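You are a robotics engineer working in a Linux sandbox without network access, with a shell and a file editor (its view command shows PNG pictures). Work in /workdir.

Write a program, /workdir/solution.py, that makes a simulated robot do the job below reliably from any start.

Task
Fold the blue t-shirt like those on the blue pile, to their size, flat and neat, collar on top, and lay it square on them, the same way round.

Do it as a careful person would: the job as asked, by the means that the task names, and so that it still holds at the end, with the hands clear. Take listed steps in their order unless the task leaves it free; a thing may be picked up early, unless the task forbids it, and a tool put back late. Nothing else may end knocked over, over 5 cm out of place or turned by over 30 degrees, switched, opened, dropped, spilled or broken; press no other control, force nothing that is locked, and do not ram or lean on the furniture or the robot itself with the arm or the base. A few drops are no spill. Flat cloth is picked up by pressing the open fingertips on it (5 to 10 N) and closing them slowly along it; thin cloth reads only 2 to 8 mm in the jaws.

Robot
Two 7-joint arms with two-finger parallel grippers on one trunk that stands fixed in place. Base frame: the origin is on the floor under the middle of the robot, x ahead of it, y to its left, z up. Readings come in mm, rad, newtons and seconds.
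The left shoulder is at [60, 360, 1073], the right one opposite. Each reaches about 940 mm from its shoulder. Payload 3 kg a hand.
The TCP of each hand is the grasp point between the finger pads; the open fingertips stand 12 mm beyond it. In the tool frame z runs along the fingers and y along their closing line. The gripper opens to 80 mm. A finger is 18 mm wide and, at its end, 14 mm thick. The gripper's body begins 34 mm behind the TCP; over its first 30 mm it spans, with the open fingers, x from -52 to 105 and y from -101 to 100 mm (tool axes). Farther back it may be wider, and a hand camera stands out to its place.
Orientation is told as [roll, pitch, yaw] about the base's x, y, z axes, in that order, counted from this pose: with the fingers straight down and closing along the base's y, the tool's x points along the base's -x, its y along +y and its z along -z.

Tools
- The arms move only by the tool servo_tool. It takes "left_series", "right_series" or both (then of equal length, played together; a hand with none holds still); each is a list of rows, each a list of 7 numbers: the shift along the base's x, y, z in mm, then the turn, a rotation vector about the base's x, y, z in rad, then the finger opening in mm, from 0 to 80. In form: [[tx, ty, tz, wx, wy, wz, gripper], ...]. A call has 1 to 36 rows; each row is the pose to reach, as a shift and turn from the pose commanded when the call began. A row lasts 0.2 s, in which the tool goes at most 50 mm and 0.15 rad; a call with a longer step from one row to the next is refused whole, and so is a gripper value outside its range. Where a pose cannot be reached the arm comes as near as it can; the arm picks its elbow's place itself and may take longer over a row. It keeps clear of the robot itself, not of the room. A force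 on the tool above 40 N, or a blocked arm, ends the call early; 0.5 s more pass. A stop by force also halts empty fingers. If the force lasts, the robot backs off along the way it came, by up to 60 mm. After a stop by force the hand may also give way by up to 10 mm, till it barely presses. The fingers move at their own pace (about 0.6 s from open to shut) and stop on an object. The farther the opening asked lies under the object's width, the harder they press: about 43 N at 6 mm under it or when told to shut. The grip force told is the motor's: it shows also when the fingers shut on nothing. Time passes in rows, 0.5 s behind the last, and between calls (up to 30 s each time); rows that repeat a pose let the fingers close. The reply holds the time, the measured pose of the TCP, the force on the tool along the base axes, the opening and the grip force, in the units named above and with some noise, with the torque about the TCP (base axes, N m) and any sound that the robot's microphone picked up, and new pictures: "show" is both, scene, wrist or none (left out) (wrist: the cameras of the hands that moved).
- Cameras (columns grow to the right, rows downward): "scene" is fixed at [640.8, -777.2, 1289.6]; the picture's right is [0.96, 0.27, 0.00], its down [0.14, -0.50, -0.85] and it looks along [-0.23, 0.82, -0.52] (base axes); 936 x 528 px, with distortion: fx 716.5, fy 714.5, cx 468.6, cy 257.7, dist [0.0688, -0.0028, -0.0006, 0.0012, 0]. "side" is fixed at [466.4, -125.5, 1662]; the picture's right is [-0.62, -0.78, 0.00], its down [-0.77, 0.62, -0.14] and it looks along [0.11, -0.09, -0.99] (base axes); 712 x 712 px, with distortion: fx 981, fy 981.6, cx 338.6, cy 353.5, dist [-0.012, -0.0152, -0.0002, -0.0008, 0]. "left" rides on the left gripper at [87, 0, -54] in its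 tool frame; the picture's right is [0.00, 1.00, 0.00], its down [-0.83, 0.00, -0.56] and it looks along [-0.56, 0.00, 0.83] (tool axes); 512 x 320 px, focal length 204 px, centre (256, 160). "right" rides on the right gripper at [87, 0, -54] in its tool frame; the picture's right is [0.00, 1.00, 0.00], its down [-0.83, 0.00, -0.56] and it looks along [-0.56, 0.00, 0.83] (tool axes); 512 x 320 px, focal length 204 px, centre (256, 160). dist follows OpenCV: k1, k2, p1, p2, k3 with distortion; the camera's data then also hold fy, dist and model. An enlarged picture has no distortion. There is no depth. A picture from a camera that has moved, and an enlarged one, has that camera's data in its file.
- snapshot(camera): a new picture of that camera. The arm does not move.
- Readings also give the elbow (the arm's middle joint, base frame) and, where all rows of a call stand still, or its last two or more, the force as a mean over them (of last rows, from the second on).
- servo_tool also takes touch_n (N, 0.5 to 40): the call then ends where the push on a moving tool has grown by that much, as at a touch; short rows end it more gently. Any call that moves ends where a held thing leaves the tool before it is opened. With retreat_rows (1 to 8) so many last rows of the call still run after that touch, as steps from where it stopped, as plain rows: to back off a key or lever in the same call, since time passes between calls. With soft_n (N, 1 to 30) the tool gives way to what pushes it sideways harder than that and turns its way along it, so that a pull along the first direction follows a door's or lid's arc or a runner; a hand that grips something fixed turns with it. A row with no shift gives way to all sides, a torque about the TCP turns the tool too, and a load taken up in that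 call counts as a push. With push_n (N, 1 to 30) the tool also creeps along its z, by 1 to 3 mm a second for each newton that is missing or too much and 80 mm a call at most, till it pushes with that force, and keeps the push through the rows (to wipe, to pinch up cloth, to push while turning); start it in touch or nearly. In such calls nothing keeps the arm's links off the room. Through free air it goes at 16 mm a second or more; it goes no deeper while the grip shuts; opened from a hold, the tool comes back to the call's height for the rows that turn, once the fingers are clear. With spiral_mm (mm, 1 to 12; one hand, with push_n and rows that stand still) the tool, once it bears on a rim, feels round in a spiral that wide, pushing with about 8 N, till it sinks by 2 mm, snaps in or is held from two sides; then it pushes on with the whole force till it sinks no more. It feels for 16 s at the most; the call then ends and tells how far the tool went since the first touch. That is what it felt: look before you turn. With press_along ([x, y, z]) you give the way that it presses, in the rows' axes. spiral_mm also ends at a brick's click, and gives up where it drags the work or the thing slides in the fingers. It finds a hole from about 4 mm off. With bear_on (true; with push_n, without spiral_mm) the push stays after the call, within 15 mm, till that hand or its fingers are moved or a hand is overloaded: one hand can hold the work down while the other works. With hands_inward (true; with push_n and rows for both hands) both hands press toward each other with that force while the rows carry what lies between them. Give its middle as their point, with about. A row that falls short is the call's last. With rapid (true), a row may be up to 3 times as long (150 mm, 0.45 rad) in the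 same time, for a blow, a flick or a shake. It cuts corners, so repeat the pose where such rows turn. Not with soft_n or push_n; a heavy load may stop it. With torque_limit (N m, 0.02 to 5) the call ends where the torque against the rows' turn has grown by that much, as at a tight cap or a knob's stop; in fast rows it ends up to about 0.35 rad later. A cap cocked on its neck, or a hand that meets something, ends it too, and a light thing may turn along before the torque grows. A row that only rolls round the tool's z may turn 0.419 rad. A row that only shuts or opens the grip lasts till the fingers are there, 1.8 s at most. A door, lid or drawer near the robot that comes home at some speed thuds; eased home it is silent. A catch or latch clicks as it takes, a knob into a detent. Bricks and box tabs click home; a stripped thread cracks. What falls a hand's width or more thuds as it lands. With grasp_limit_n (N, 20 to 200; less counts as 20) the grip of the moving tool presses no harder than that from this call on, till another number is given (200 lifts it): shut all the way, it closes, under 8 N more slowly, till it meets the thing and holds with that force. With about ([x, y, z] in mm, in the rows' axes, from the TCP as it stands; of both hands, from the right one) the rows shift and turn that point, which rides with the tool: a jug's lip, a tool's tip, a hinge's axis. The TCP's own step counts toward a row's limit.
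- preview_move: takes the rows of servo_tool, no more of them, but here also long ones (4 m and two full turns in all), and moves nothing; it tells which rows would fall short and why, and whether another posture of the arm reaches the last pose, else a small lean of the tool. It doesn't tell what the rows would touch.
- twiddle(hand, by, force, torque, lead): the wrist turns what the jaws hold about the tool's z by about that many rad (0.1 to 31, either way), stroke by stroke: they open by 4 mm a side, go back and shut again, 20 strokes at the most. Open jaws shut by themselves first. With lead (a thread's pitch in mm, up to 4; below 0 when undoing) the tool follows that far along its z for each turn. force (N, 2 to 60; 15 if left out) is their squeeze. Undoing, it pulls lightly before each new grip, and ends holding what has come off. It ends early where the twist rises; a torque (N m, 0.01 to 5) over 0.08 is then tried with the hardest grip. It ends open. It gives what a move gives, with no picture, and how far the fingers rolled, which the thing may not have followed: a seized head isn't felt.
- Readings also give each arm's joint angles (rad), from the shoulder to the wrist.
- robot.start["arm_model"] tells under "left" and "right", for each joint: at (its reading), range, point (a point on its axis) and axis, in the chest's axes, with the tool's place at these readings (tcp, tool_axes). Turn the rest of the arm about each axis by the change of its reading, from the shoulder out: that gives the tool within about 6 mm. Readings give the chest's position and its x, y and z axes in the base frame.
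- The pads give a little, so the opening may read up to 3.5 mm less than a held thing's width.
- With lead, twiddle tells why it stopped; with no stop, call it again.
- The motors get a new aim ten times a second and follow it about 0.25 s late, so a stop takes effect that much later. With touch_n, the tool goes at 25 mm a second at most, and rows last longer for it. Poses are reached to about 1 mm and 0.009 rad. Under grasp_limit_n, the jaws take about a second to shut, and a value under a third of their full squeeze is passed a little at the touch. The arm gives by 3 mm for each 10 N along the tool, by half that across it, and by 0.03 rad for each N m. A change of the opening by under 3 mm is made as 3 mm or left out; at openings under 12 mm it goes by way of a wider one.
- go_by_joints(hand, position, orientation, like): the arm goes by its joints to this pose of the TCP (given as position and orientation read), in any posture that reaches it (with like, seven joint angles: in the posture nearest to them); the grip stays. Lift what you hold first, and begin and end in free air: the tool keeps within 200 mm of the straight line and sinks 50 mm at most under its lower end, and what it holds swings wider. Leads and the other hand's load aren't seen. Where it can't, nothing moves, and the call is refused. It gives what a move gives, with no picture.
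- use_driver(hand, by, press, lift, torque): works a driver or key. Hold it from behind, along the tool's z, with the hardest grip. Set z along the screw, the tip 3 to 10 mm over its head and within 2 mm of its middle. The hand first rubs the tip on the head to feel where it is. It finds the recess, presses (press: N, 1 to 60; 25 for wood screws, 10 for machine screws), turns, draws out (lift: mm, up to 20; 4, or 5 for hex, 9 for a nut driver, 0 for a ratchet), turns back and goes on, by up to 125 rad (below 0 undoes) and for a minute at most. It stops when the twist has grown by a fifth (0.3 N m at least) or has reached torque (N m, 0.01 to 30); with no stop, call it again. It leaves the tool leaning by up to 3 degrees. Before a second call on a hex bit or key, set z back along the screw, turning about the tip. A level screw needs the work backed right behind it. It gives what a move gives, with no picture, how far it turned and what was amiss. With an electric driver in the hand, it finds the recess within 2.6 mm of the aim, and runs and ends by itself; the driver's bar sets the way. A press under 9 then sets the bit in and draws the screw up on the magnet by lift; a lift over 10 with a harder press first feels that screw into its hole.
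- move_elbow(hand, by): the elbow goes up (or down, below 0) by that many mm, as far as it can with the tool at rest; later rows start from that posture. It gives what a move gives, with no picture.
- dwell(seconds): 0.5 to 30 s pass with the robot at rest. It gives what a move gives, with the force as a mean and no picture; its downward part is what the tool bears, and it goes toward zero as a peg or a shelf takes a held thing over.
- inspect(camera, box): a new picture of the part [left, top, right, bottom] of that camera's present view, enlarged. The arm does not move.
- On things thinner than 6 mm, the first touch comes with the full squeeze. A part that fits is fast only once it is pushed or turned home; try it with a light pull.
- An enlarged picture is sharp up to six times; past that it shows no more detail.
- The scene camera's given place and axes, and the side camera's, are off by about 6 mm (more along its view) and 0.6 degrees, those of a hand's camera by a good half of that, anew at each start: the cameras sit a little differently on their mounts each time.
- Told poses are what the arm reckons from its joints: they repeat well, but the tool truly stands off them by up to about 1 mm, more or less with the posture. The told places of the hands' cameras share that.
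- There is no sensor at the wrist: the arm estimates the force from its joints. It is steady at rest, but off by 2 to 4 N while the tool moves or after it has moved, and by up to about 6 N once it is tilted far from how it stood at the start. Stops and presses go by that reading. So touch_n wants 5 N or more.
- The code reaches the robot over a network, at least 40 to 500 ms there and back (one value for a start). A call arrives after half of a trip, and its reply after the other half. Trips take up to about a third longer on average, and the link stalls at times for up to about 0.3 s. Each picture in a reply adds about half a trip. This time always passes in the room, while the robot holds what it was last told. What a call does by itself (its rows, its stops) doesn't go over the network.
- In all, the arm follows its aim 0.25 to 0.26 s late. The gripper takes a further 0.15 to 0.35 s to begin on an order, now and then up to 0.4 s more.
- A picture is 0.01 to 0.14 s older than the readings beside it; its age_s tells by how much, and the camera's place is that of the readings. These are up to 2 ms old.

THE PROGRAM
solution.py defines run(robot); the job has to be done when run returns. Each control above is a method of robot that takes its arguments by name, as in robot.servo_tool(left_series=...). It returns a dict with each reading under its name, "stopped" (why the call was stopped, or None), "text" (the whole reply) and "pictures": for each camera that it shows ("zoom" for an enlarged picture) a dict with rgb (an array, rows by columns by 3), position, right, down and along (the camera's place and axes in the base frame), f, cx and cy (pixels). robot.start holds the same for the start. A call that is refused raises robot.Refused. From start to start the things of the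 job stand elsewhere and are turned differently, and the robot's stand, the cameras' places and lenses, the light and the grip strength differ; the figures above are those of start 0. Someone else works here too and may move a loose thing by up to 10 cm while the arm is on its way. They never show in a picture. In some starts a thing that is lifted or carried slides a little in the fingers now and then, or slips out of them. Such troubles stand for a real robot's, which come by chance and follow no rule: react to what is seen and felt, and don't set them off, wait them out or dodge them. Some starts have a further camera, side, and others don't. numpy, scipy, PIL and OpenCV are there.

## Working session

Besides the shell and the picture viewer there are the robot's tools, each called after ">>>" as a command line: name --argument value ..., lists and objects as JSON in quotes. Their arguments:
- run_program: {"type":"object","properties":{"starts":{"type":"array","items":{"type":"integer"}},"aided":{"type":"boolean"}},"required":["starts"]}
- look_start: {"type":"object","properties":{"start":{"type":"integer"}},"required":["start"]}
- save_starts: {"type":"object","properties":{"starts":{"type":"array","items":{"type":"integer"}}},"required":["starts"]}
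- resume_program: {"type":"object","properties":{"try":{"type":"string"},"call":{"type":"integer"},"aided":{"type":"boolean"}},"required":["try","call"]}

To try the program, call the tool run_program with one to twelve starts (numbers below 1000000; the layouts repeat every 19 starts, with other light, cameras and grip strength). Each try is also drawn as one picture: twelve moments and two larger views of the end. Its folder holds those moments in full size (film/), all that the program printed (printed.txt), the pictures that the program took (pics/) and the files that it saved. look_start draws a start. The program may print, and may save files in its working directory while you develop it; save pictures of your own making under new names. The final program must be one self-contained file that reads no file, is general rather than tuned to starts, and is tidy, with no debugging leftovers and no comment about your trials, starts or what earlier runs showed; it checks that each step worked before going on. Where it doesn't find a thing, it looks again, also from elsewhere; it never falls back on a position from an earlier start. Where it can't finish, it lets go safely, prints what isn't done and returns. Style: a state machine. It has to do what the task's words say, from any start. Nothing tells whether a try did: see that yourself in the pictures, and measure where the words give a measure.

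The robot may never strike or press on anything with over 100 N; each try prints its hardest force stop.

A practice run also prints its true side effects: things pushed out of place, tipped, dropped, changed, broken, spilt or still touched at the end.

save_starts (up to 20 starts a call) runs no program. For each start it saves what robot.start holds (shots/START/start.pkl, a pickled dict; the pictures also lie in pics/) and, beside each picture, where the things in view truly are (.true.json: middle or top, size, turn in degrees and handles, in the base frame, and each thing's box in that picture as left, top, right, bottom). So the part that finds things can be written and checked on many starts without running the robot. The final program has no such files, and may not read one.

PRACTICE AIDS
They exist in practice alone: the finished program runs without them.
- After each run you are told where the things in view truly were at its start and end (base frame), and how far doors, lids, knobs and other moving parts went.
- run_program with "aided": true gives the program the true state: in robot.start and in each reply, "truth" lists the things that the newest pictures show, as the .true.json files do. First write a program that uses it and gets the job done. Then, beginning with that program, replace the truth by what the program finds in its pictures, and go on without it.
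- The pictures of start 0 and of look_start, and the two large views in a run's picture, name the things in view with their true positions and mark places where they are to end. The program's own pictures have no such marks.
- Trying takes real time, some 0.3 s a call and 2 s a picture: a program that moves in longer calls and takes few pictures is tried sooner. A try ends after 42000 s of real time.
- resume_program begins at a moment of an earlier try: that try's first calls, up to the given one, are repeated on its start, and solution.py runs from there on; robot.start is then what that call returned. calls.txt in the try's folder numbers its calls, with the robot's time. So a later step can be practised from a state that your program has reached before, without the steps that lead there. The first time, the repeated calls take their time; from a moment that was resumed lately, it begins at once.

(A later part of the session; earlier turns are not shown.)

```bash
cd /workdir && cat dev/e_job.py
```

```text
# ---------------------------------------------------------------- the job

TOUCH = 13.0  # height of the TCP when the fingertips touch
SHIRT_LENGTH = 427.0
HEM_CORNER = np.array([427.0, 161.0])
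SHOULDER_GRIP = np.array([52.0, 125.0])
MOST_LIFTS = 30


def report(*words):
    print(*words)


def hand_line(left, right):
    """The direction from the right hand's place to the left one's."""
    return np.pi / 2 + wrap(angle(left - right) - np.pi / 2)


def area_points(outline):
    """Points spread over the edge and the inside of an outline."""
    outline = np.asarray(outline, "f4")
    low, high = outline.min(0), outline.max(0)
    grid = np.mgrid[low[0]:high[0]:35, low[1]:high[1]:35].reshape(2, -1).T
    inner = [p for p in grid if cv2.pointPolygonTest(outline, tuple(p), True) > 15]
    return np.vstack([resample(outline, 25)[0], *inner])


def trapezium(near, near_half, far, far_half):
    return area_points([[near, -near_half], [far, -far_half], [far, far_half], [near, near_half]])


class Job:
    """The state machine: each state does one step, checks it and returns the next state."""

    def __init__(self, robot):
        self.robot, self.arms = robot, Arms(robot)
        self.holding, self.twist = set(), {}
        self.lifts = self.misses = self.ropes = self.regrips = 0
        self.table = self.pile = self.pile_top = None
        self.view = self.shirt = self.layout = self.grip = None
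        self.clutter = self.room = None
        self.near = None
        self.by_hem = False

    # ------------------------------------------------------------ looking

    def go(self, goals):
        """Take hands to their poses; one that is idle and empty goes aside."""
        idle = {h: parked(h) for h in HANDS if h not in goals and h not in self.holding}
        level = self.table + 160 if self.table else max(self.arms.pose[h][2] for h in HANDS)
        return self.arms.travel({**idle, **goals}, level)

    def photograph(self, hand, eye, zooms=ZOOMS):
        """Pictures with the hand's camera looking straight down from eye."""
        pose = np.array([0, 0, 0, -SIDE[hand] * np.pi, 0.55, 0, 80])
        pose[:3] = eye - tool_axes(pose) @ CAMERA
        other = balls(OTHER[hand], self.arms.pose[OTHER[hand]])
        while self.holding and gap(balls(hand, pose), other) < 50 and abs(pose[1] - eye[1]) < 250:
            pose[1] += 25 * SIDE[hand]
        self.go({hand: pose})
        whole = dict(self.robot.snapshot(camera=hand)["pictures"][hand])
        whole["rgb"] = whole["rgb"][:FINGERS_ROW]
        return [whole] + [self.robot.inspect(camera=hand, box=box)["pictures"]["zoom"] for box in zooms]

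    def look(self, above=3.0):
        """See the work place anew with a free hand's camera, and find the shirt in it."""
        hand = "left" if "right" in self.holding else "right"
        x, y = max(self.edge + 140, (self.near or 0) + 90), self.middle[1] + 50 * SIDE[hand] * len(self.holding)
        for eye in ([x, y], [x - 90, y - 100], [x + 100, y + 200]):
            view = View(self.photograph(hand, at(eye, self.table + (540 if self.holding else 580))), self.table + above)
            pile = self.pile.outline()
            pile = filled(cv2.convexHull(np.vstack([pile, view.shown_at(pile, self.pile_top)]).astype("f4"))[:, 0])
            cloth = blobs(view.blue & ~grown(pile, 10) & self.worktop, 4000)
            if cloth:
                self.view, self.shirt = view, Patch(view, cloth[0])
                if not self.holding:
                    self.map_clutter(view, self.shirt.mask)
                return self.shirt
        self.shirt = None
        return None

    def map_clutter(self, view, shirt):
        """Note what else stands on the table, and how much room is left round it."""
        things = view.seen & ~view.green & ~view.grey & ~grown(shirt, 8) & (GRID[..., 0] > self.edge + 15)
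        self.clutter = self.clutter & ~(view.seen & ~grown(shirt, 8))
        for thing in blobs(things, 150):
            self.clutter |= thing
        taken = self.clutter | filled(self.pile.outline()) | (~self.worktop & (GRID[..., 0] > self.edge))
        self.room = CELL * (ndi.distance_transform_edt(~taken) - ndi.distance_transform_edt(taken))

    def heights(self, points):
        """How high things may stand at these places."""
        own = self.pile.own(points[:, :2]) - [self.pile.length / 2, 0]
        on_pile = np.all(np.abs(own) < [self.pile.length / 2 + 15, self.pile.width / 2 + 15], axis=1)
        return np.where(on_pile, self.pile_top + 5, self.table + 55 * self.clutter[cell(points)])

    def find_spot(self, footprint, reaches, directions, inside):
        """The frame in which a footprint keeps clearest of other things and within the arms' reach.

        reaches holds (hand, point, farthest); the points inside have to be well on the table.
        """
        origins = GRID[::7, ::7].reshape(-1, 2)
        origins = origins[(np.abs(origins[:, 0] - self.edge - 130) < 150)
                          & (np.abs(origins[:, 1] - self.middle[1]) < 400)]
        best = (np.inf, None)
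        for direction in directions:
            places = origins[:, None] + footprint @ turn(direction).T
            cost = np.sum(np.clip(20 - self.room[cell(places)], 0, None) ** 2, 1) / 60
            cost += np.sum(np.clip(self.edge + 20 - places[..., 0], 0, None), 1) / 15
            cost += 40 * abs(direction - np.mean(directions))
            nearest = origins[:, 0] + np.min(np.asarray(inside) @ turn(direction)[0])
            cost += 30 * np.clip(self.edge + 35 - nearest, 0, None) + 0.7 * (origins[:, 0] - self.edge)
            for hand, point, farthest in reaches:
                away = np.linalg.norm(origins + turn(direction) @ point - shoulder(hand)[:2], axis=1)
                cost += 2 * np.clip(away - farthest, 0, None) + 0.5 * np.clip(330 - away, 0, None)
                cost += 0.1 * np.clip(away - farthest + 80, 0, None)
            if cost.min() < best[0]:
                best = (cost.min(), Frame(origins[np.argmin(cost)], direction))
        return best[1]

    # ------------------------------------------------------------ handling

    def plan(self, grips, slack=np.pi / 2, base=None):
        """(cost, poses) for pinching at {hand: (place, yaw)}, or None."""
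        z = (base or self.table) + TOUCH + 2
        return plan_pinch({h: (at(xy, z), yaw) for h, (xy, yaw) in grips.items()}, slack, self.heights,
                          {h: self.arms.pose[h] for h in self.holding})

    def plan_pair(self, left, right, slack=np.pi / 2, base=None):
        """A pinch with both hands, each closing across the line between them."""
        line = hand_line(left, right)
        if not -0.5 < line < np.pi + 0.5 or min(left[0], right[0]) < self.edge + 12:
            return None
        return self.plan({"left": (left, line - np.pi), "right": (right, line)}, slack, base)

    def pinch(self, poses, opening=36.0):
        """Press the open fingertips on the cloth and close them; True if every hand has cloth."""
        arms = self.arms
        self.lifts += 1
        high = {h: np.r_[pose[:2], pose[2] + 150, pose[3:6], opening] for h, pose in poses.items()}
        if not (self.go(high) and arms.move({h: {"z": poses[h][2] + 65} for h in poses})):
            return False
        for hand, pose in poses.items():
            for _ in range(2):
                arms.move({hand: {"z": pose[2] - 12}, "step": 10}, touch_n=5)
                if arms.pose[hand][2] < pose[2] + 30:
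                    break
        still = {h: {} for h in poses}
        arms.move({**still, "rows": 2}, {**{h: {"grip": 0} for h in poses}, "rows": 5},
                  {**still, "rows": 2}, push_n=7)
        self.holding |= set(poses)
        line = hand_line(arms.place("left"), arms.place("right"))
        self.twist.update({h: arms.pose[h][3] - line for h in poses})
        self.misses = 0 if self.has_cloth(poses) else self.misses + 1
        return not self.misses

    def has_cloth(self, hands):
        return all(self.arms.width(h) > 0.6 for h in hands)

    def carry(self, *legs, **options):
        """Move with cloth in the fingers; True if it is still there."""
        return self.arms.move(*legs, **options) and self.has_cloth(self.holding)

    def let_go(self, hands, opening=30.0):
        hands = list(hands)
        self.holding -= set(hands)
        if hands:
            self.arms.move({**{h: {"grip": opening} for h in hands}, "rows": 1},
                           {**{h: {} for h in hands}, "rows": 3},
                           {**{h: {"z": self.arms.pose[h][2] + 60} for h in hands}, "step": 25})

    def pair_leg(self, middle, line, span, z, **options):
        """A leg that has the hands span apart on a line."""
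        return {**{h: {"p": at(middle + SIDE[h] * span / 2 * heading(line), z), "yaw": line + self.twist[h],
                       "lean": (0, 0)} for h in HANDS}, **options}

    def above_things(self, legs):
        """The legs, raised where the hands would come down on the pile or the clutter."""
        tips = np.array([[x, y, 12] for x in (-25, 25) for y in (-35, 35)], float)
        for k, leg in enumerate(legs):
            for hand, rows in self.arms.rows(legs[:k + 1]).items():
                for pose in rows[-2:] if hand in leg and "p" in leg[hand] else ():
                    body = pose[:3] + np.vstack([tips, UNDERSIDE]) @ tool_axes(pose).T
                    sunk = np.max(self.heights(body) + 8 - body[:, 2], initial=0,
                                  where=self.heights(body) > self.table)
                    leg[hand]["p"] = at(leg[hand]["p"], max(leg[hand]["p"][2], pose[2] + sunk))
        return legs

    def hang(self, over, aim, height, span):
        """Lift the cloth with both hands till it hangs over a place, the hands on the line aim."""
        arms = self.arms
        left, right = arms.place("left")[:2], arms.place("right")[:2]
        middle, apart, line = (left + right) / 2, dist(left, right), hand_line(left, right)
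        for self.twist in (self.twist, {"left": -np.pi, "right": 0.0}):
            legs = [{h: {"z": self.table + 150} for h in HANDS}]
            legs += [self.pair_leg(middle + (over - middle) * t, line + (aim - line) * t, apart + (span - apart) * t,
                                   self.table + height * (0.6 + 0.4 * min(1, 3 * t))) for t in np.linspace(0, 1, 5)]
            if arms.clearance(legs) > 15:
                break
        return self.carry(*legs)

    def lay(self, spot, aim, depth, span, far):
        """Touch the hanging cloth down that far along a spot, and draw it out to the spot's origin."""
        def leg(along, height, **options):
            return self.pair_leg(spot.place([along, 0]), aim, span, self.table + height, **options)

        while far > 220 and max(dist(leg(far, 0)[h]["p"][:2], shoulder(h)[:2]) for h in HANDS) > 905:
            far -= 10
        steep = min(depth - 35, far - 20)
        self.near = spot.origin[0] - 60
        return self.carry(*self.above_things([
            leg(far, depth + 50), leg(far, depth + 50, rows=3), leg(far - 10, depth, step=30),
            leg(far - 55, steep, step=30), leg(90, 105, step=35), leg(30, 50, step=35), leg(0, 25, step=20)]))

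    def spread_spot(self, span, depth):
        ends = [[0, span / 2], [0, -span / 2]]
        reaches = [("left", ends[0], 820), ("right", ends[1], 820), ("left", [depth, span / 2], 900),
                   ("right", [depth, -span / 2], 900), ("right", [depth - 30, 0], 840)]
        shape = [[-15, span / 2], [-15, -span / 2], [depth - 10, -175], [depth - 10, 100], [100, 175]]
        return self.find_spot(area_points(shape), reaches, np.linspace(-0.2, 0.3, 6), ends)

    # ------------------------------------------------------------ states

    def survey(self):
        """Find the mat, the table's height and its edge."""
        z = min(self.arms.pose[h][2] for h in HANDS)
        for x, y in ((430, -20), (650, 150), (650, -250)):
            pictures = [self.photograph("right", np.array([x, y - shift, 1340.0]), ())[0] for shift in (0, 220)]
            rows, columns = cell([[x + 380, y + 150], [x + 50, y - 370]])
            rough = level_of(pictures, GRID[rows[0]:rows[1], columns[0]:columns[1]], np.arange(z - 550, z - 50, 5.0))
            view = View(pictures, rough)
            mats = blobs(ndi.binary_closing(view.green, iterations=3), 60000)
            if not mats:
                continue
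            low, high = np.percentile(GRID[mats[0]], [0.2, 99.8], axis=0)
            bare = np.minimum(ndi.distance_transform_edt(mats[0]) * CELL, 90)
            away = np.linalg.norm(GRID - shoulder("right")[:2], axis=2)
            spot = GRID[np.unravel_index(np.argmax(bare - np.abs(away - 600) / 8), bare.shape)]
            self.table = rough
            self.table = self.feel("right", spot, rough + 45, rough - 30)
            if self.table is not None:
                self.edge, self.middle = low[0] - 22, (low + high) / 2 + [0, 130]
                self.worktop = np.all((GRID > low - [150, 0]) & (GRID < high + [80, 330]), axis=2)
                self.clutter = np.zeros_like(self.worktop)
                return self.find_pile
        report("Not done: the table's mat was not found.")
        return None

    def feel(self, hand, place, highest, lowest):
        """The height of the surface at a place, by touch; None if nothing is met."""
        pose = within_reach(hand, np.array([*place, highest + TOUCH, -SIDE[hand] * 1.7, 0, 0, 20]))
        self.go({hand: pose + [0, 0, 100, 0, 0, 0, 0]})
        self.arms.move({hand: aim_at(pose)})
        self.arms.move({hand: {"z": lowest + TOUCH}, "step": 3}, touch_n=6)
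        return self.arms.place(hand)[2] - TOUCH if self.arms.now["stopped"] else None

    def pile_pictures(self, near):
        return self.photograph("left", at([max(near[0] - 20, 400), near[1]], self.table + 540))

    def measure_pile(self, pictures, top):
        """The pile's rectangle, from its fold toward its collar; None if nothing like it shows."""
        view = View(pictures, top - 8)
        found = []
        for cloth in blobs(view.blue, 20000):
            patch = Patch(view, cloth)
            if patch.gear is not None:
                box = cv2.boxPoints(cv2.minAreaRect(patch.points.astype("f4")))
                long_side = max(box[1] - box[0], box[2] - box[1], key=np.linalg.norm)
                pile = Oblong(patch, angle(long_side * np.sign(long_side @ (patch.centre - patch.gear))))
                if pile.fill > 0.87 and 1.05 < pile.length / pile.width < 1.4:
                    found.append(pile)
        return max(found, key=lambda pile: pile.fill, default=None)

    def find_pile(self):
        """Tell the pile from the crumpled shirt by its straight sides, and feel its height."""
        for shift in (300, 100, 500, -100):
            eye = [self.edge + 200, min(self.middle[1] + shift, 350)]
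            pile = self.measure_pile(self.pile_pictures(eye), self.table + 40)
            if not pile:
                continue
            pictures = self.pile_pictures(pile.middle())
            top = self.feel("left", pile.middle(), self.table + 85, self.table + 8)
            self.pile = top and self.measure_pile(pictures, top)
            if self.pile:
                self.pile_top = top
                return self.assess
        report("Not done: the pile of folded shirts was not found.")
        return None

    def assess(self):
        """With empty hands, see how the shirt lies and choose the next step."""
        self.let_go(self.holding)
        if self.lifts > MOST_LIFTS:
            report("Not done: the shirt could not be spread, folded and laid on the pile.")
            return None
        if not self.look():
            report("Not done: the shirt was not found.")
            return None
        shirt, layout = self.shirt, self.find_shoulders()
        if not layout:
            return self.hang_by_corner
        face_up = shirt.gear is not None and dist(layout.own(shirt.gear), [135, 0]) < 80
        if not face_up and abs(wrap(layout.direction)) < 0.6 and self.lies_flat():
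            return self.fold_sides
        places = {side: shirt.inside_edge(layout.shoulder_point(side), 14 + 6 * (self.misses % 3)) for side in (1, -1)}
        left = -1 if face_up else 1
        for side, state in ((left, self.lay_face_down), (-left, self.lay_sideways)):
            plan = self.plan_pair(places[side], places[-side])
            if plan:
                self.grip = plan[1]
                return state
        return self.hang_by_corner

    def find_shoulders(self):
        """The shirt's layout in the newest view if its collar and shoulders show, else None."""
        self.layout = None
        for layout in find_layouts(self.shirt)[:3] if self.shirt.area > 55000 else ():
            shoulders = layout.shown["shoulder", 1] + layout.shown["shoulder", -1]
            if layout.shown["neck", 0] > 0.85 and shoulders > 1.25 and layout.inside > 0.93:
                self.layout = layout
                break
        return self.layout

    def lies_flat(self):
        own = self.layout.own(self.shirt.edge)
        widths = [np.ptp(own[np.abs(own[:, 0] - along) < 8, 1]) if own[:, 0].max() > along else 0
                  for along in (230, 300, 370)]
        return self.layout.overlap > 0.86 and min(widths) > 295 and own[:, 0].max() > SHIRT_LENGTH - 25

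    def best_corner(self, hand, merit):
        """Poses for pinching the corner of most merit that the hand can get at."""
        best = (-np.inf, None)
        for sharpness, tip in self.shirt.corners():
            inward = self.shirt.inward(tip)
            place = tip + (26 + 14 * (self.misses % 3)) * inward
            if place[0] < self.edge + 15 or any(dist(tip, self.arms.place(h)[:2]) < 140 for h in self.holding):
                continue
            plan = self.plan({hand: (place, yaw_to_face(hand, inward))})
            if plan:
                worth = sharpness + merit(tip) - 0.03 * plan[0] - max(0.0, 40 - self.room[cell(place)]) / 15
                best = max(best, (worth, plan[1]), key=lambda item: item[0])
        return best[1]

    def hang_by_corner(self):
        """Choose a corner for the right hand: one of the hem's, if the layout is known."""
        layout = self.layout
        self.ropes = 1 if layout else 0
        self.grip = self.best_corner("right", lambda tip: dist(tip, layout.origin) / 100 if layout else 0.0)
        return self.draw_out

    def draw_out(self):
        """Hang the shirt from the right hand and draw it out on the table like a rope."""
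        if not self.holding and not (self.grip and self.pinch(self.grip, 44)):
            self.lifts += not self.grip
            return self.assess
        self.ropes += 1
        reaches = [("right", [410, 0], 850), ("left", [410, 0], 790), ("right", [0, 0], 780)]
        spot = self.find_spot(trapezium(-30, 50, 440, 100), reaches, np.linspace(0.5, 1.3, 9), [[-20, 50]])

        def leg(along, height, **options):
            return {"right": {"p": at(spot.place([along, 0]), self.table + height), "yaw": spot.direction,
                              "lean": (0, 0)}, **options}

        self.go({})
        self.near = None
        if not self.carry({"right": {"z": self.table + 400}}, leg(410, 570), leg(410, 570, rows=2), leg(380, 490),
                          leg(0, 130, step=35)):
            return self.recover
        self.twist["right"] = 0.0
        return self.take_tail

    def take_tail(self):
        """Take the drawn-out shirt by its other end; the right hand is to have the hem."""
        if not self.look():
            return self.recover
        held, gear = self.arms.place("right")[:2], self.shirt.gear
        length = np.linalg.norm(self.shirt.points - held, axis=1).max()
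        by_hem = self.ropes > 1 if gear is None else length - dist(gear, held) < 205
        if by_hem or self.ropes > 2:
            self.grip = self.best_corner("left", lambda tip: dist(tip, held) / 150)
            self.regrips = 0
            return self.spread
        self.carry({"right": {"z": self.table + 60}})
        self.let_go(["right"], 60)
        self.grip = self.best_corner("right", lambda tip: dist(tip, held) / 150)
        return self.draw_out

    def spread(self):
        """Add the free hand's pinch to the other one's and lay the shirt out between them."""
        if not self.grip:
            return self.assess
        self.regrips += 1
        hand, = self.grip
        if not self.pinch(self.grip, 44):
            self.let_go([hand], 44)
            return self.assess if self.misses > 2 else self.take_tail if hand == "left" else self.take_far_corner
        spot = self.spread_spot(480, 330)
        over, aim = spot.place([230, 0]), spot.direction + np.pi / 2
        if not self.hang(over, aim, 500, max(dist(self.arms.place("left")[:2], self.arms.place("right")[:2]), 240)):
            return self.recover
        self.arms.move(self.pair_leg(over, aim, 540, self.table + 500, step=20), touch_n=6)
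        span = dist(self.arms.place("left"), self.arms.place("right")) - 20
        depth = 330 if span > 400 else 430
        spot = self.spread_spot(span, depth)
        if not (self.has_cloth(HANDS) and self.lay(spot, spot.direction + np.pi / 2, depth, span, depth + 30)):
            return self.recover
        self.let_go(["right"])
        return self.take_far_corner

    def take_far_corner(self):
        """A corner that hung lowest is a true one, and a neighbour of the one still held."""
        if self.regrips > 3 or not self.look() or self.find_shoulders():
            return self.assess
        held = self.arms.place("left")[:2]
        self.grip = self.best_corner("right", lambda tip: (tip[0] - self.edge) / 250 + dist(tip, held) / 800)
        return self.spread

    def recover(self):
        """After a slip or a stop, go on with one hand or put the shirt down on the free part of the mat."""
        kept = [h for h in ("right", "left") if h in self.holding and self.has_cloth([h])][:1]
        self.let_go(self.holding - set(kept), 60)
        self.lifts += 1
        for hand in kept:
            self.go({})
            spot = self.find_spot(trapezium(0, 130, 300, 130), [(hand, [230, 0], 800)], [0.0], [[0, 0]])
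            self.arms.move({hand: {"z": self.table + 560}}, {hand: {"p": at(spot.place([230, 0]), self.table + 560)}},
                           {hand: {"p": at(spot.place([70, 0]), self.table + 110)}})
        self.near = None
        return self.assess

    def lay_face_down(self):
        """Take the shirt by its shoulders and lay it out with the collar toward the robot."""
        if not self.pinch(self.grip):
            return self.assess
        span = dist(self.arms.place("left")[:2], self.arms.place("right")[:2])
        reaches = [(h, [440, 125 * SIDE[h]], 900) for h in HANDS] + [(h, [15, 70 * SIDE[h]], 780) for h in HANDS]
        spot = self.find_spot(area_points(OUTLINE), reaches, np.linspace(-0.4, 0.4, 9), [[25, 70], [25, -70]])
        spot = Frame(spot.place([SHOULDER_GRIP[0], 0]), spot.direction)
        aim = spot.direction + np.pi / 2
        laid = self.hang(spot.place([250, 0]), aim, 440, span) and self.lay(spot, aim, 380, span, 410)
        return self.assess if laid else self.recover

    def lay_sideways(self):
        """Lay the shoulders one behind the other, so that the hands can change places."""
        if not self.pinch(self.grip):
            return self.assess
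        span = dist(self.arms.place("left")[:2], self.arms.place("right")[:2])
        ends = [[0, span / 2], [0, -span / 2]]
        reaches = [(h, end, 820) for h in HANDS for end in ends]
        spot = self.find_spot(trapezium(-50, 170, 290, 160), reaches, np.linspace(-0.3, 0.3, 7) - np.pi / 2, ends)
        aim = spot.direction + 1.5 * np.pi
        laid = self.hang(spot.place([200, 0]), aim, 440, span) and self.lay(spot, aim, 380, span, 280)
        self.near = None
        return self.assess if laid else self.recover
```

```bash
cd /workdir && cat dev/f_fold.py dev/x_dev.py dev/y_hooks.py mk.sh summ.sh
```

```text
    def fold_sides(self):
        """Fold each side over by its sleeve."""
        layout = self.layout
        own = layout.own(self.shirt.edge)
        hem = own[(own[:, 0] > 330) & (own[:, 0] < 390), 1]
        axis = Frame(layout.origin, layout.direction + (hem.max() + hem.min()) / 2 / 360)
        own = axis.own(self.shirt.edge)
        half = (self.pile.width + 6) / 2
        for side in (1, -1):
            sleeve = own[(own[:, 0] > 95) & (own[:, 0] < 165)]
            source = sleeve[np.argmax(side * sleeve[:, 1] + 0.4 * sleeve[:, 0])]
            place = self.shirt.inside_edge(axis.place(source), 15 + 8 * (self.misses % 3))
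            across = heading(axis.direction + np.pi / 2)
            plans = [self.plan({h: (place, yaw_to_close(h, across))}, 0.8) for h in HANDS]
            plans = [plan for plan in plans if plan]
            if not plans:
                return self.hang_by_corner
            poses = min(plans, key=lambda plan: plan[0])[1]
            if not self.pinch(poses, 36):
                return self.assess
            hand, = poses
            source = axis.own(place)
            target = axis.place([source[0] - P("slant", 10), 2 * half * side - source[1]])
            legs = [{hand: {"p": at(place + (target - place) * (1 - np.cos(t)) / 2,
                                    self.table + TOUCH + 16 * t / np.pi + P("arc", 70) * np.sin(t))}, "step": 25}
                    for t in np.linspace(0, np.pi, 9)[1:]]
            if not self.carry(*legs):
                return self.assess
            self.let_go([hand], 24)
        self.axis = axis
        return self.fold_in_half

    def fold_in_half(self):
        """Draw the strip toward the robot and lay its collar end over its hem."""
        if not self.look():
            return self.assess
        strip = Oblong(self.shirt, self.axis.direction)
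        own = strip.own(self.shirt.edge)
        hem = np.median(own[(own[:, 0] > 300) & (np.abs(own[:, 1]) < 60), 0])
        strip = Frame(strip.place([hem - SHIRT_LENGTH, 0]), strip.direction)
        places = {h: self.shirt.inside_edge(strip.place([17, 70 * SIDE[h]]), 13) for h in HANDS}
        plan = self.plan_pair(places["left"], places["right"], 0.4)
        if not plan or not self.pinch(plan[1], 36):
            return self.assess
        held = {h: strip.own(places[h]) for h in HANDS}
        upper = self.pile.length + 2 - np.mean([held[h][0] for h in HANDS])
        crease = self.pile.length + 5
        back = 30
        while back < 170 and max(dist(strip.place([crease + upper - back, held[h][1]]), shoulder(h)[:2]) for h in HANDS) > 820:
            back += 10

        def leg(along, height):
            return {**{h: {"p": at(strip.place([along, held[h][1] + 2 * SIDE[h]]), self.table + height), "lean": (0, 0)} for h in HANDS},
                    "step": 25}

        crease -= back
        legs = [leg(held["left"][0] - back + 8, 55)]
        legs += [leg(crease - upper * 0.9 * np.cos(t), 25 + 0.8 * upper * np.sin(t)) for t in np.linspace(0.6, 2.6, 6)]
        if not self.carry(*legs, leg(crease + upper - 12, 38)):
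            return self.recover
        self.let_go(HANDS, 24)
        self.axis = strip
        return self.put_on_pile

    def put_on_pile(self):
        """Take the packet by the corners of its fold and draw it out on the pile."""
        self.pile = self.measure_pile(self.pile_pictures(self.pile.middle()), self.pile_top) or self.pile
        if not self.look(above=15):
            return self.assess
        packet = Oblong(self.shirt, self.axis.direction)
        half = packet.width / 2 - 22
        own = packet.own(self.shirt.edge)
        places = {}
        for h in HANDS:
            rim = own[np.abs(own[:, 1] - half * SIDE[h]) < 6, 0].min()
            places[h] = packet.place([rim + 22, half * SIDE[h]])
        plan = self.plan_pair(places["left"], places["right"], 0.1)
        if not plan or not self.pinch(plan[1], 60):
            return self.assess
        span = dist(places["left"], places["right"]) + 4
        length = packet.length - 18
        target = Frame(self.pile.place([(self.pile.length - packet.length) / 2 + 18, 0]), self.pile.direction)

        def leg(frame, along, z, **options):
            return self.pair_leg(frame.place([along, 0]), frame.direction + np.pi / 2, span, z, **options)

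        top = self.pile_top + length + 45
        far = length + 15
        while far > 120 and max(dist(leg(target, far, 0)[h]["p"][:2], shoulder(h)[:2]) for h in HANDS) > 915:
            far -= 5
        if not self.carry(leg(packet, 40, self.table + 90, step=25), leg(packet, 130, self.table + 200, step=30), leg(packet, 150, top, step=30),
                          leg(target, far, top, step=35), leg(target, far, top, rows=4),
                          leg(target, far - 5, self.pile_top + length + 10, step=20),
                          leg(target, far - 45, self.pile_top + length - 20, step=25),
                          leg(target, 25, self.pile_top + 55, step=25), leg(target, 0, self.pile_top + 26, step=15)):
            return self.recover
        self.let_go(HANDS, 44)
        return self.check

    def check(self):
        View(self.pile_pictures(self.pile.middle()), self.pile_top + 12)
        return None


def run(robot):
    job = Job(robot)
    state = job.survey
    while state:
        state = state()
    job.let_go(job.holding)
    job.go({})
# ================= development hooks
import time, pickle
T0 = time.time()
def LOG(*a):
    with open('log.txt', 'a') as f: print(*a, file=f)
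def I(v): return np.rint(np.asarray(v, float)).astype(int).tolist()
class Spy:
    def __init__(s, robot): s.robot = robot; s.start = robot.start; s.Refused = robot.Refused; s.n = 0; s.t = robot.start['time_s']; s.truth = None; s.k = 0; s.seed = int(abs(robot.start['left_position'][0]*10 + robot.start['right_position'][1]*10))
    def __getattr__(s, name):
        f = getattr(s.robot, name)
        def call(**kw):
            r = f(**kw); s.n += 1; s.t = r.get('time_s', s.t)
            for l in r['text'].split('\n'):
                if name == 'move_elbow' and l.startswith('time_s'): LOG('   elbow', kw['hand'], np.round(r[kw['hand']+'_joint angles'], 1))
                elif name != 'move_elbow' and 'out of reach' in l or (l.startswith('stopped') and 'as was asked' not in l): LOG('   !! #%d' % s.n, l[:210])
            for t in r.get('truth') or []:
                if t['name'] == 'blue t-shirt': s.truth = t
            return r
        return call
    def tr(s):
        t = s.truth
        if t: LOG('   truth', I(t['own_corners'] + [t['neck']]) if 'own_corners' in t else '', {k: v for k, v in t.items() if k not in ('name', 'own_corners', 'neck', 'box', 'handles')})
def report(*w): LOG('REPORT', *w)
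_J = Job; _V = View; CUR = {}
class View(_V):
    def __init__(s, pictures, z):
        super().__init__(pictures, z)
        if len(pictures) > 2:
            job = CUR['job']; job.robot.k += 1
            cv2.imwrite('top_%02d_%s.jpg' % (job.robot.k, CUR['last']), s.rgb[..., ::-1], [1, 95])
def state_line(job, *a):
    r = job.arms.now
    LOG('[%.0f/%.0f #%d]' % (time.time()-T0, job.robot.t, job.robot.n), *a)
class Job(_J):
    def __init__(s, robot): super().__init__(Spy(robot)); CUR['job'] = s; CUR['last'] = 'start'
    def pinch(s, poses, *a):
        ok = super().pinch(poses, *a); r = s.arms.now; CUR['last'] = CUR['state']
        LOG('   pinch', {h[0]: (I(r[h+'_position']), r[h+'_grip_width'], np.round(p[3:6], 1).tolist(), round(r[h+'_joint angles'][2], 1)) for h, p in poses.items()})
        return ok
    def look(s, *a, **k):
        p = super().look(*a, **k); t = s.robot.truth
        if p: LOG('   look %d area %d gear %s' % (s.robot.k, p.area/1000, None if p.gear is None else I(p.gear)), t and (I(t['own_corners']+[t['neck']]) if 'own_corners' in t else '', t.get('lies_open'), t.get('top_z')))
        return p
    def find_shoulders(s):
        n = L = super().find_shoulders()
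        if L: LOG('   layout %.2f iou %.2f' % (L.score, L.overlap), I(L.origin), '%.2f' % wrap(L.direction), ' '.join('%s%+d:%.1f' % (p[0][:2], p[1], v) for p, v in L.shown.items()))
        return n
    def find_spot(s, *a):
        f = super().find_spot(*a); LOG('   spot', I(f.origin), '%.2f' % f.direction); return f
    def measure_pile(s, pics, top):
        p = super().measure_pile(pics, top)
        LOG('   pile', p and (I(p.middle()), '%.1f' % (np.degrees(p.direction)-90), I([p.width, p.length]), '%.2f' % p.fill), 'top %.0f table %.0f edge %.0f' % (top, s.table, s.edge)); return p
    def let_go(s, hands, *a):
        if hands: LOG('   let go', {h[0]: (I(s.arms.place(h)), s.arms.width(h)) for h in hands})
        return super().let_go(hands, *a)
def run(robot):
    job = Job(robot); state = getattr(job, FIRST) if isinstance(FIRST, str) else FIRST(job)
    try:
        while state and time.time()-T0 < TLIMIT:
            CUR['state'] = state.__name__; state_line(job, state.__name__)
            state = state()
        job.let_go(job.holding); job.go({}); job.robot.tr()
    except Exception:
        import traceback; LOG(traceback.format_exc())
FIRST = 'survey'; TLIMIT = 2700
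import os, zlib
TRIAL = {}
def P(name, default):
    v = TRIAL.get(name)
    if v is None: return default
    v = v[CUR['job'].robot.seed % len(v)]; LOG('   P', name, v); return v

#!/bin/sh
# mk.sh parts... : concatenate dev parts into solution.py
cd /workdir; cat dev/a_geom.py dev/b_arms.py dev/c_eyes.py > solution.py
for f in "$@"; do cat dev/$f.py >> solution.py; done
python3 -m py_compile solution.py
#!/bin/sh
# summ.sh RUN : one line of states per start
for d in /workdir/runs/$1_*; do echo "$(basename $d | cut -d_ -f2) $(grep -E '^\[|REPORT|Error' $d/log.txt | sed -E 's/^\[[^]]*\] //; s/hang_by_corner/HC/; s/draw_out/ro/; s/take_tail/tt/; s/take_far_corner/fc/; s/spread/SP/; s/assess/a/; s/lay_face_down/DOWN/; s/lay_sideways/SIDE/; s/survey|find_pile//; s/fold_sides/FS/; s/fold_in_half/FH/; s/put_on_pile/PUT/' | tr '\n' ' ') $(grep '^\[' $d/log.txt | tail -1 | cut -d']' -f1)]"; grep '!!' $d/log.txt | cut -c1-170 | head -${2:-3}; done
```

```bash
cd /workdir && ./summ.sh 014 1; cat runs/014_start22/log.txt | head -60; ls runs/014_start22; cat tops.py offl.py fake.py evm.py
```

```text
start19   a HC ro tt ro tt SP fc a HC ro tt SP fc SP fc SP fc SP  [2541/296 #110]
start20   a HC ro tt ro tt SP fc a DOWN a HC ro tt ro tt SP fc SP fc a DOWN  [2565/334 #130]
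   !! #136 left hand out of reach, approached as far as the arm can: row 21 (row 21: the arm would meet the other arm; short by 5.0 mm and 0.14 rad)
start21   a HC ro tt ro tt SP fc SP fc SP fc SP fc a HC ro tt SP fc SP  [2425/317 #126]
start22   a HC ro tt ro tt SP fc SP fc a DOWN a HC ro tt ro tt SP  [2411/308 #112]
start24   a HC ro tt ro tt SP fc SP fc a DOWN recover a HC ro a HC ro a HC ro a HC ro a HC ro a HC ro a HC ro a HC ro a HC ro a HC ro a HC ro a HC ro a HC ro a HC ro a HC ro a HC ro a HC ro a HC ro a HC ro a HC ro a HC ro a HC ro a HC ro a HC ro a HC ro a REPORT Not done: the shirt could not be SP, folded and laid on the pile.  [2053/364 #210]
   !! #81 left hand out of reach, approached as far as the arm can: row 20 (row 20: the arm would meet the other arm; short by 5.0 mm and 0.14 rad)
start25   a HC ro tt ro tt SP fc SP fc SP fc SP fc a HC ro tt ro  [2599/269 #108]
start27   a HC ro recover a HC ro tt ro recover a HC ro tt ro tt SP fc a DOWN a DOWN a HC ro tt ro  [2529/374 #134]
   !! #28 stopped in row 4 (right hand): the held thing left the tool; the commanded pose is now the measured one
start28   a HC ro tt ro tt SP fc SP fc SP fc SP fc a HC ro tt  [2636/308 #102]
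start31   a HC ro tt ro tt SP fc SP fc SP fc SP fc a HC ro tt ro  [2566/285 #109]
start33   a HC ro tt ro tt SP fc SP recover a HC ro tt ro tt SP recover a HC ro tt ro  [2656/321 #127]
   !! #64 stopped in row 3 (left hand): the held thing left the tool; the commanded pose is now the measured one
start35   a HC ro tt ro tt SP fc SP fc a SIDE a SIDE a SIDE recover a HC ro tt ro  [2586/361 #131]
   !! #111 left hand out of reach, approached as far as the arm can: row 7 (row 7: the arm would meet the other arm; short by 17.0 mm and 0.035 rad)
start37   a HC ro tt ro tt SP fc SP fc SP fc SP fc a HC ro tt ro tt ro  [2696/305 #121]
[0/0 #0] survey
   elbow left [ 0.  -0.4 -0.5  2.2 -0.2  1.3 -2.3]
[15/20 #8] find_pile
   pile ([503, 58], '-90.2', [178, 211], '0.94') top 780 table 740 edge 340
   pile ([501, 59], '-91.0', [177, 210], '0.96') top 780 table 740 edge 340
[27/38 #19] assess
   look 3 area 32 gear None ([[573, -277, 743], [616, -232, 742], [664, -288, 741], [537, -143, 741], [647, -192, 742]], 0.22, 805.0)
[32/43 #23] hang_by_corner
[32/43 #23] draw_out
   pinch {'r': ([546, -169, 762], 8.0, [-1.0, 0.0, -0.0], 0.2)}
   spot [426, -366] 0.80
[326/78 #30] take_tail
   look 4 area 33 gear None ([[495, -314, 751], [590, -233, 754], [553, -151, 741], [498, -384, 741], [599, -258, 748]], 0.24, 867.0)
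   let go {'r': ([426, -366, 800], 3.6)}
[440/88 #36] draw_out
   pinch {'r': ([560, -166, 756], 4.4, [3.6, -0.0, -0.0], 0.3)}
   spot [426, -366] 0.80
[694/115 #43] take_tail
   look 5 area 47 gear None ([[724, -116, 742], [511, -141, 742], [417, -370, 840], [642, -54, 741], [483, -249, 742]], 0.33, 880.0)
[768/120 #47] spread
   pinch {'l': ([648, -74, 755], 3.2, [-1.8, -0.0, -0.0], 0.4)}
   spot [384, -282] 0.00
   spot [384, -272] 0.00
   let go {'r': ([384, -502, 782], 4.4)}
[1168/150 #55] take_far_corner
   look 6 area 106 gear None ([[678, -134, 742], [632, -451, 751], [387, -479, 741], [380, -24, 787], [416, -262, 742]], 0.7, 812.0)
[1215/154 #59] spread
   pinch {'r': ([623, -436, 755], 3.2, [2.2, -0.0, 0.0], -0.2)}
   spot [384, -282] 0.00
   spot [384, -292] 0.00
   let go {'r': ([384, -552, 782], 2.8)}
[1508/182 #67] take_far_corner
   look 7 area 88 gear [493, -182] ([[556, -283, 755], [358, -486, 752], [632, -391, 743], [379, -15, 787], [581, -136, 742]], 0.6, 813.0)
   layout 5.34 iou 0.60 [599, -142] -2.62 ne+0:1.0 sl+1:1.0 sh+1:1.0 he+1:0.0 sl-1:0.0 sh-1:0.9 he-1:0.0
[1556/185 #71] assess
   let go {'l': ([384, -32, 805], 3.2)}
   look 8 area 90 gear [492, -183] ([[556, -283, 755], [358, -486, 752], [632, -391, 743], [380, -7, 781], [581, -136, 742]], 0.61, 789.0)
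   layout 5.33 iou 0.60 [599, -142] -2.62 ne+0:1.0 sl+1:1.0 sh+1:1.0 he+1:0.0 sl-1:0.0 sh-1:0.9 he-1:0.0
[1595/193 #76] lay_face_down
   pinch {'l': ([490, -66, 755], 6.4, [-1.0, 0.0, -0.0], 0.2), 'r': ([613, -275, 755], 2.8, [2.1, -0.0, 0.0], -0.2)}
   spot [362, -292] 0.10
[1899/228 #83] assess
   let go {'l': ([402, -167, 782], 2.8), 'r': ([426, -408, 782], 2.8)}
   look 9 area 113 gear None ([[733, -117, 742], [736, -400, 744], [472, -460, 741], [438, -165, 741], [445, -273, 746]], 0.74, 780.0)
[1926/236 #88] hang_by_corner
[1926/236 #88] draw_out
   pinch {'r': ([724, -135, 755], 3.6, [3.8, -0.0, -0.0], -0.1)}
   spot [426, -366] 0.80
[2119/267 #95] take_tail
   look 10 area 55 gear None ([[411, -381, 855], [543, -204, 742], [639, -23, 742], [583, -166, 741], [706, -187, 742]], 0.37, 873.0)
   let go {'r': ([426, -366, 800], 3.6)}
[2198/277 #101] draw_out
   pinch {'r': ([739, -147, 757], 4.0, [2.5, -0.0, 0.0], 0.0)}
   spot [426, -366] 0.80
[2359/303 #108] take_tail
   look 11 area 49 gear None ([[615, -37, 755], [667, -137, 744], [534, -350, 744], [517, -227, 753], [411, -364, 814]], 0.34, 866.0)
[2411/308 #112] spread
   pinch {'l': ([670, -173, 757], 4.4, [-3.7, 0.2, -0.1], 0.5)}
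   spot [384, -282] 0.00
   spot [384, -240] 0.00
calls.txt
film
film.png
log.txt
pics
printed.txt
solution.py
top_01_start.jpg
top_02_start.jpg
top_03_start.jpg
top_04_draw_out.jpg
top_05_draw_out.jpg
top_06_spread.jpg
top_07_spread.jpg
top_08_spread.jpg
top_09_lay_face_down.jpg
top_10_draw_out.jpg
top_11_draw_out.jpg
import sys,glob,cv2,numpy as np,os
# tops.py width ncols files...: crops of top views round the mat (placed by the try's first look)
def box(f):
    im=cv2.imread(sorted(glob.glob(os.path.dirname(f)+'/top_0[1-4]_start*') or [f])[-1]); g=cv2.GaussianBlur(im,(0,0),1).astype(float)+3
    gr=(g[...,1]/g[...,0]>1.05)&(g[...,1]/g[...,2]>1.15)
    gr=cv2.morphologyEx(gr.astype('u1'),cv2.MORPH_OPEN,np.ones((9,9),'u1'))
    r,c=np.nonzero(gr); return int(np.percentile(r,99.5))+45,int(np.percentile(c,0.5))
def crop(f,S=int(os.environ.get('S',480)),H=int(os.environ.get('H',400)),L=int(os.environ.get('L',60))):
    r1,c0=box(f); c0-=L; im=cv2.copyMakeBorder(cv2.imread(f),300,300,300,300,0)
    im=im[r1-H+300:r1+300,c0+300:c0+S+300]; return cv2.convertScaleAbs(im,alpha=min(2,95/max(1,np.median(im))))
w=int(sys.argv[1]); nc=int(sys.argv[2]); fs=sys.argv[3:]
ims=[crop(f) for f in fs]; h=int(w*ims[0].shape[0]/ims[0].shape[1]); nr=(len(fs)+nc-1)//nc; M=np.zeros((nr*h,nc*w,3),'u1')
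for k,f in enumerate(fs):
    t=cv2.resize(ims[k],(w,h),interpolation=cv2.INTER_AREA); cv2.putText(t,f.split('start',1)[1].replace('top_','')[:-4][:16],(3,14),0,.5,(0,255,255),1)
    M[k//nc*h:k//nc*h+h,k%nc*w:k%nc*w+w]=t
cv2.imwrite('v/a.jpg',M,[1,88])
# offline helpers: load the program's parts and rebuild Views from saved top views
import sys, glob, re, cv2, numpy as np
src = ''.join(open('/workdir/dev/%s.py' % n).read() for n in ('a_geom', 'b_arms', 'c_eyes', 'd_shirt', 'e_job', 'f_fold'))
exec(src)
def load(f, z=743):
    rgb = cv2.imread(f)[..., ::-1].copy(); rgb[rgb.max(2) < 8] = 0
    pic = dict(rgb=rgb, position=[FAR - 350*CELL, LEFT - 500*CELL, z + 1000.], right=[0, -1, 0], down=[-1, 0, 0], along=[0, 0, -1], f=1000/CELL, cx=500.5, cy=350.5)
    return View([pic], z)
# kinematic stand-in: python3 fake.py RUNDIR view numbers...   (views are shown in turn after each pinch)
import sys, glob, os, pickle, cv2, numpy as np
from scipy.spatial.transform import Rotation as R
D = os.path.abspath(sys.argv[1]); seq = [int(a) for a in sys.argv[2:]]
os.makedirs('/tmp/fk', exist_ok=True); os.chdir('/tmp/fk'); os.system('rm -f /tmp/fk/*')
G = {}; exec(open('/workdir/solution.py').read(), G)
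DOWN = np.diag([-1., 1, -1])
class Fake:
    class Refused(Exception): pass
    def __init__(s):
        s.p = {'left': np.array([478., 82, 1003]), 'right': np.array([375., -393, 1009])}; s.R = {h: np.eye(3) for h in s.p}; s.g = {h: 80. for h in s.p}
        s.t = 0; s.k = 0; s.mingap = 999; s.start = s.reply()
    def pose(s, h):
        ax = s.R[h] @ DOWN; lean = G['unit'](ax[:2, 2]) * np.arccos(np.clip(-ax[2, 2], -1, 1))
        sp = R.from_rotvec([lean[1], -lean[0], 0]).as_matrix().T @ ax @ DOWN
        return np.array([*s.p[h], G['angle'](sp[:2, 0]), *lean, 0])
    def reply(s, stopped=None):
        r = dict(time_s=s.t, stopped=stopped, text='', pictures={})
        for h in s.p:
            r[h+'_position'] = s.p[h].tolist(); r[h+'_orientation'] = R.from_matrix(s.R[h]).as_euler('xyz').tolist(); r[h+'_grip_width'] = max(s.g[h], 3.)
            r[h+'_elbow'] = G['balls'](h, s.pose(h))[-1, :3]; r[h+'_joint angles'] = [0]*7; r[h+'_contact_force'] = [0, 0, 0]
        return r
    def servo_tool(s, show=None, touch_n=None, push_n=None, rapid=False, **kw):
        ser = {h: np.array(kw[h+'_series']) for h in s.p if h+'_series' in kw}; p0 = dict(s.p); R0 = dict(s.R); m = 3 if rapid else 1
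        if push_n: s.k = min(s.k+1, len(seq)-1)
        for h, a in ser.items():
            assert len(a) <= 36
            st = np.linalg.norm(np.diff(np.vstack([[0]*3, a[:, :3]]), axis=0), axis=1).max(); assert st <= 50*m, ('step', st)
            rs = R.from_rotvec(np.vstack([[0]*3, a[:, 3:6]])); assert (rs[1:]*rs[:-1].inv()).magnitude().max() <= .15*m, 'turn'
        for k in range(len(next(iter(ser.values())))):
            s.t += .2
            for h, a in ser.items():
                s.p[h] = p0[h] + a[k, :3]; s.R[h] = R.from_rotvec(a[k, 3:6]).as_matrix() @ R0[h]; s.g[h] = a[k, 6]
                st = G['stretch'](h, s.pose(h))
                if not 255 < st < 712: G['LOG']('   ?? reach', h, s.p[h].round(), round(st))
            gp = G['gap'](*(G['balls'](h, s.pose(h)) for h in s.p))
            if gp < 10: G['LOG']('   ?? gap', round(gp), s.p['left'].round(), s.p['right'].round())
            if touch_n:
                for h in ser:
                    fl = 753 + (40 if G['CUR']['state'] in ('find_pile', 'check', 'lay_again') else 0)
                    if s.p[h][2] < fl: s.p[h][2] = fl; return s.reply('touch')
                if len(ser) == 2 and np.linalg.norm(s.p['left']-s.p['right']) > float(os.environ.get('SPAN', 500)): return s.reply('touch')
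        s.t += .7
        return s.reply()
    def pic(s, cam, box, zoom):
        ax = s.R[cam] @ DOWN; pos = s.p[cam] + ax @ [87, 0, -54]; rt = ax @ [0, 1, 0]; dn = ax @ [-.83, 0, -.56]; al = ax @ [-.56, 0, .83]
        dn /= np.linalg.norm(dn); al /= np.linalg.norm(al)
        f = 204*zoom; cx = (256-box[0])*zoom; cy = (160-box[1])*zoom
        u, v = np.meshgrid(np.arange((box[2]-box[0])*zoom)+.5, np.arange((box[3]-box[1])*zoom)+.5)
        ray = al + ((u-cx)/f)[..., None]*rt + ((v-cy)/f)[..., None]*dn; P = pos + ray*((743-pos[2])/np.minimum(ray[..., 2:], -1e-3))
        im = cv2.imread(glob.glob(D+'/top_%02d_*' % seq[s.k])[0])[..., ::-1].copy(); im[im.max(2) < 8] = 120
        return dict(rgb=cv2.remap(im, ((600-P[..., 1])/1.5).astype('f4'), ((1150-P[..., 0])/1.5).astype('f4'), 1, borderValue=(120,)*3), position=pos, right=rt, down=dn, along=al, f=f, cx=cx, cy=cy)
    def snapshot(s, camera): return {**s.reply(), 'pictures': {camera: s.pic(camera, [0, 0, 512, 320], 1)}}
    def inspect(s, camera, box): return {**s.reply(), 'pictures': {'zoom': s.pic(camera, box, 3)}}
    def move_elbow(s, **k): return s.reply()
G['MOST_LIFTS'] = len(seq); J = G['Job']; fs = J.find_spot; spots = []
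def spy(s, fp, *a):
    f = fs(s, fp, *a); spots.append((G['CUR']['state'], f.place(fp))); return f
J.find_spot = spy
G['run'](Fake()); print(open('log.txt').read())
out = []
for name, pts in spots:
    im = cv2.imread(glob.glob(D+'/top_03_*')[0])
    for r, c in zip(*G['cell'](pts)): cv2.circle(im, (int(c), int(r)), 4, (0, 0, 255), -1)
    cv2.putText(im, name, (150, 150), 0, 1.2, (255, 255, 255), 2); out.append(cv2.resize(im[100:660, 100:900], (330, 231), interpolation=cv2.INTER_AREA))
pickle.dump(out, open('/tmp/spots_%s.pkl' % os.path.basename(D), 'wb'))
exec(open('/workdir/offl.py').read())
import ast
def cases(run):
    for d in sorted(glob.glob('runs/%s_*' % run)):
        pile=None
        for l in open(d+'/log.txt'):
            m=re.match(r"   pile \((\[.*?\]), '(.*?)', (\[.*?\])",l)
            if m: pile=(np.array(eval(m[1])),np.radians(float(m[2])+90),eval(m[3]))
            m=re.match(r'   look (\d+) area (\d+) gear .*?\((\[\[.*\]\]), ([\d.]+)',l)
            if m and int(m[2])>60:
                yield glob.glob(d+'/top_%02d_*'%int(m[1]))[0], np.array(eval(m[3]),float), float(m[4]), pile
def patch_of(f,pile):
    v=load(f); F=Frame(pile[0],pile[1]); w,l=pile[2]
    P=filled(F.place([[-l/2,-w/2],[l/2,-w/2],[l/2,w/2],[-l/2,w/2]]))
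    return v,Patch(v,blobs(v.blue&~grown(P,22),4000)[0])
if __name__=='__main__':
  for f,t,op,pile in cases(sys.argv[1]):
    v,p=patch_of(f,pile); Ls=find_layouts(p); L=Ls[0]
    err=[dist(x.place([16,0]),t[4,:2]) for x in Ls]
    k=next((i for i,e in enumerate(err) if e<22),None)
    def s(L): return '%.1f iou%.2f in%.2f '%(L.score,L.overlap,L.inside)+' '.join('%.1f'%v for v in L.shown.values())
    print(f.split('start')[1][:9],'%3d'%(p.area/1000),'OK ' if k==0 else 'BAD',s(L),'' if not k else '| true#%d '%k+s(Ls[k]))
```

```bash
cd /workdir && python3 tops.py 330 6 $(ls runs/014_start{19,21,22,25,28,31,37}/top_*spread* ) && ls runs/014_start{19,21,22,25,28,31,37}/top_*spread* | wc -l
```

```text
29
```

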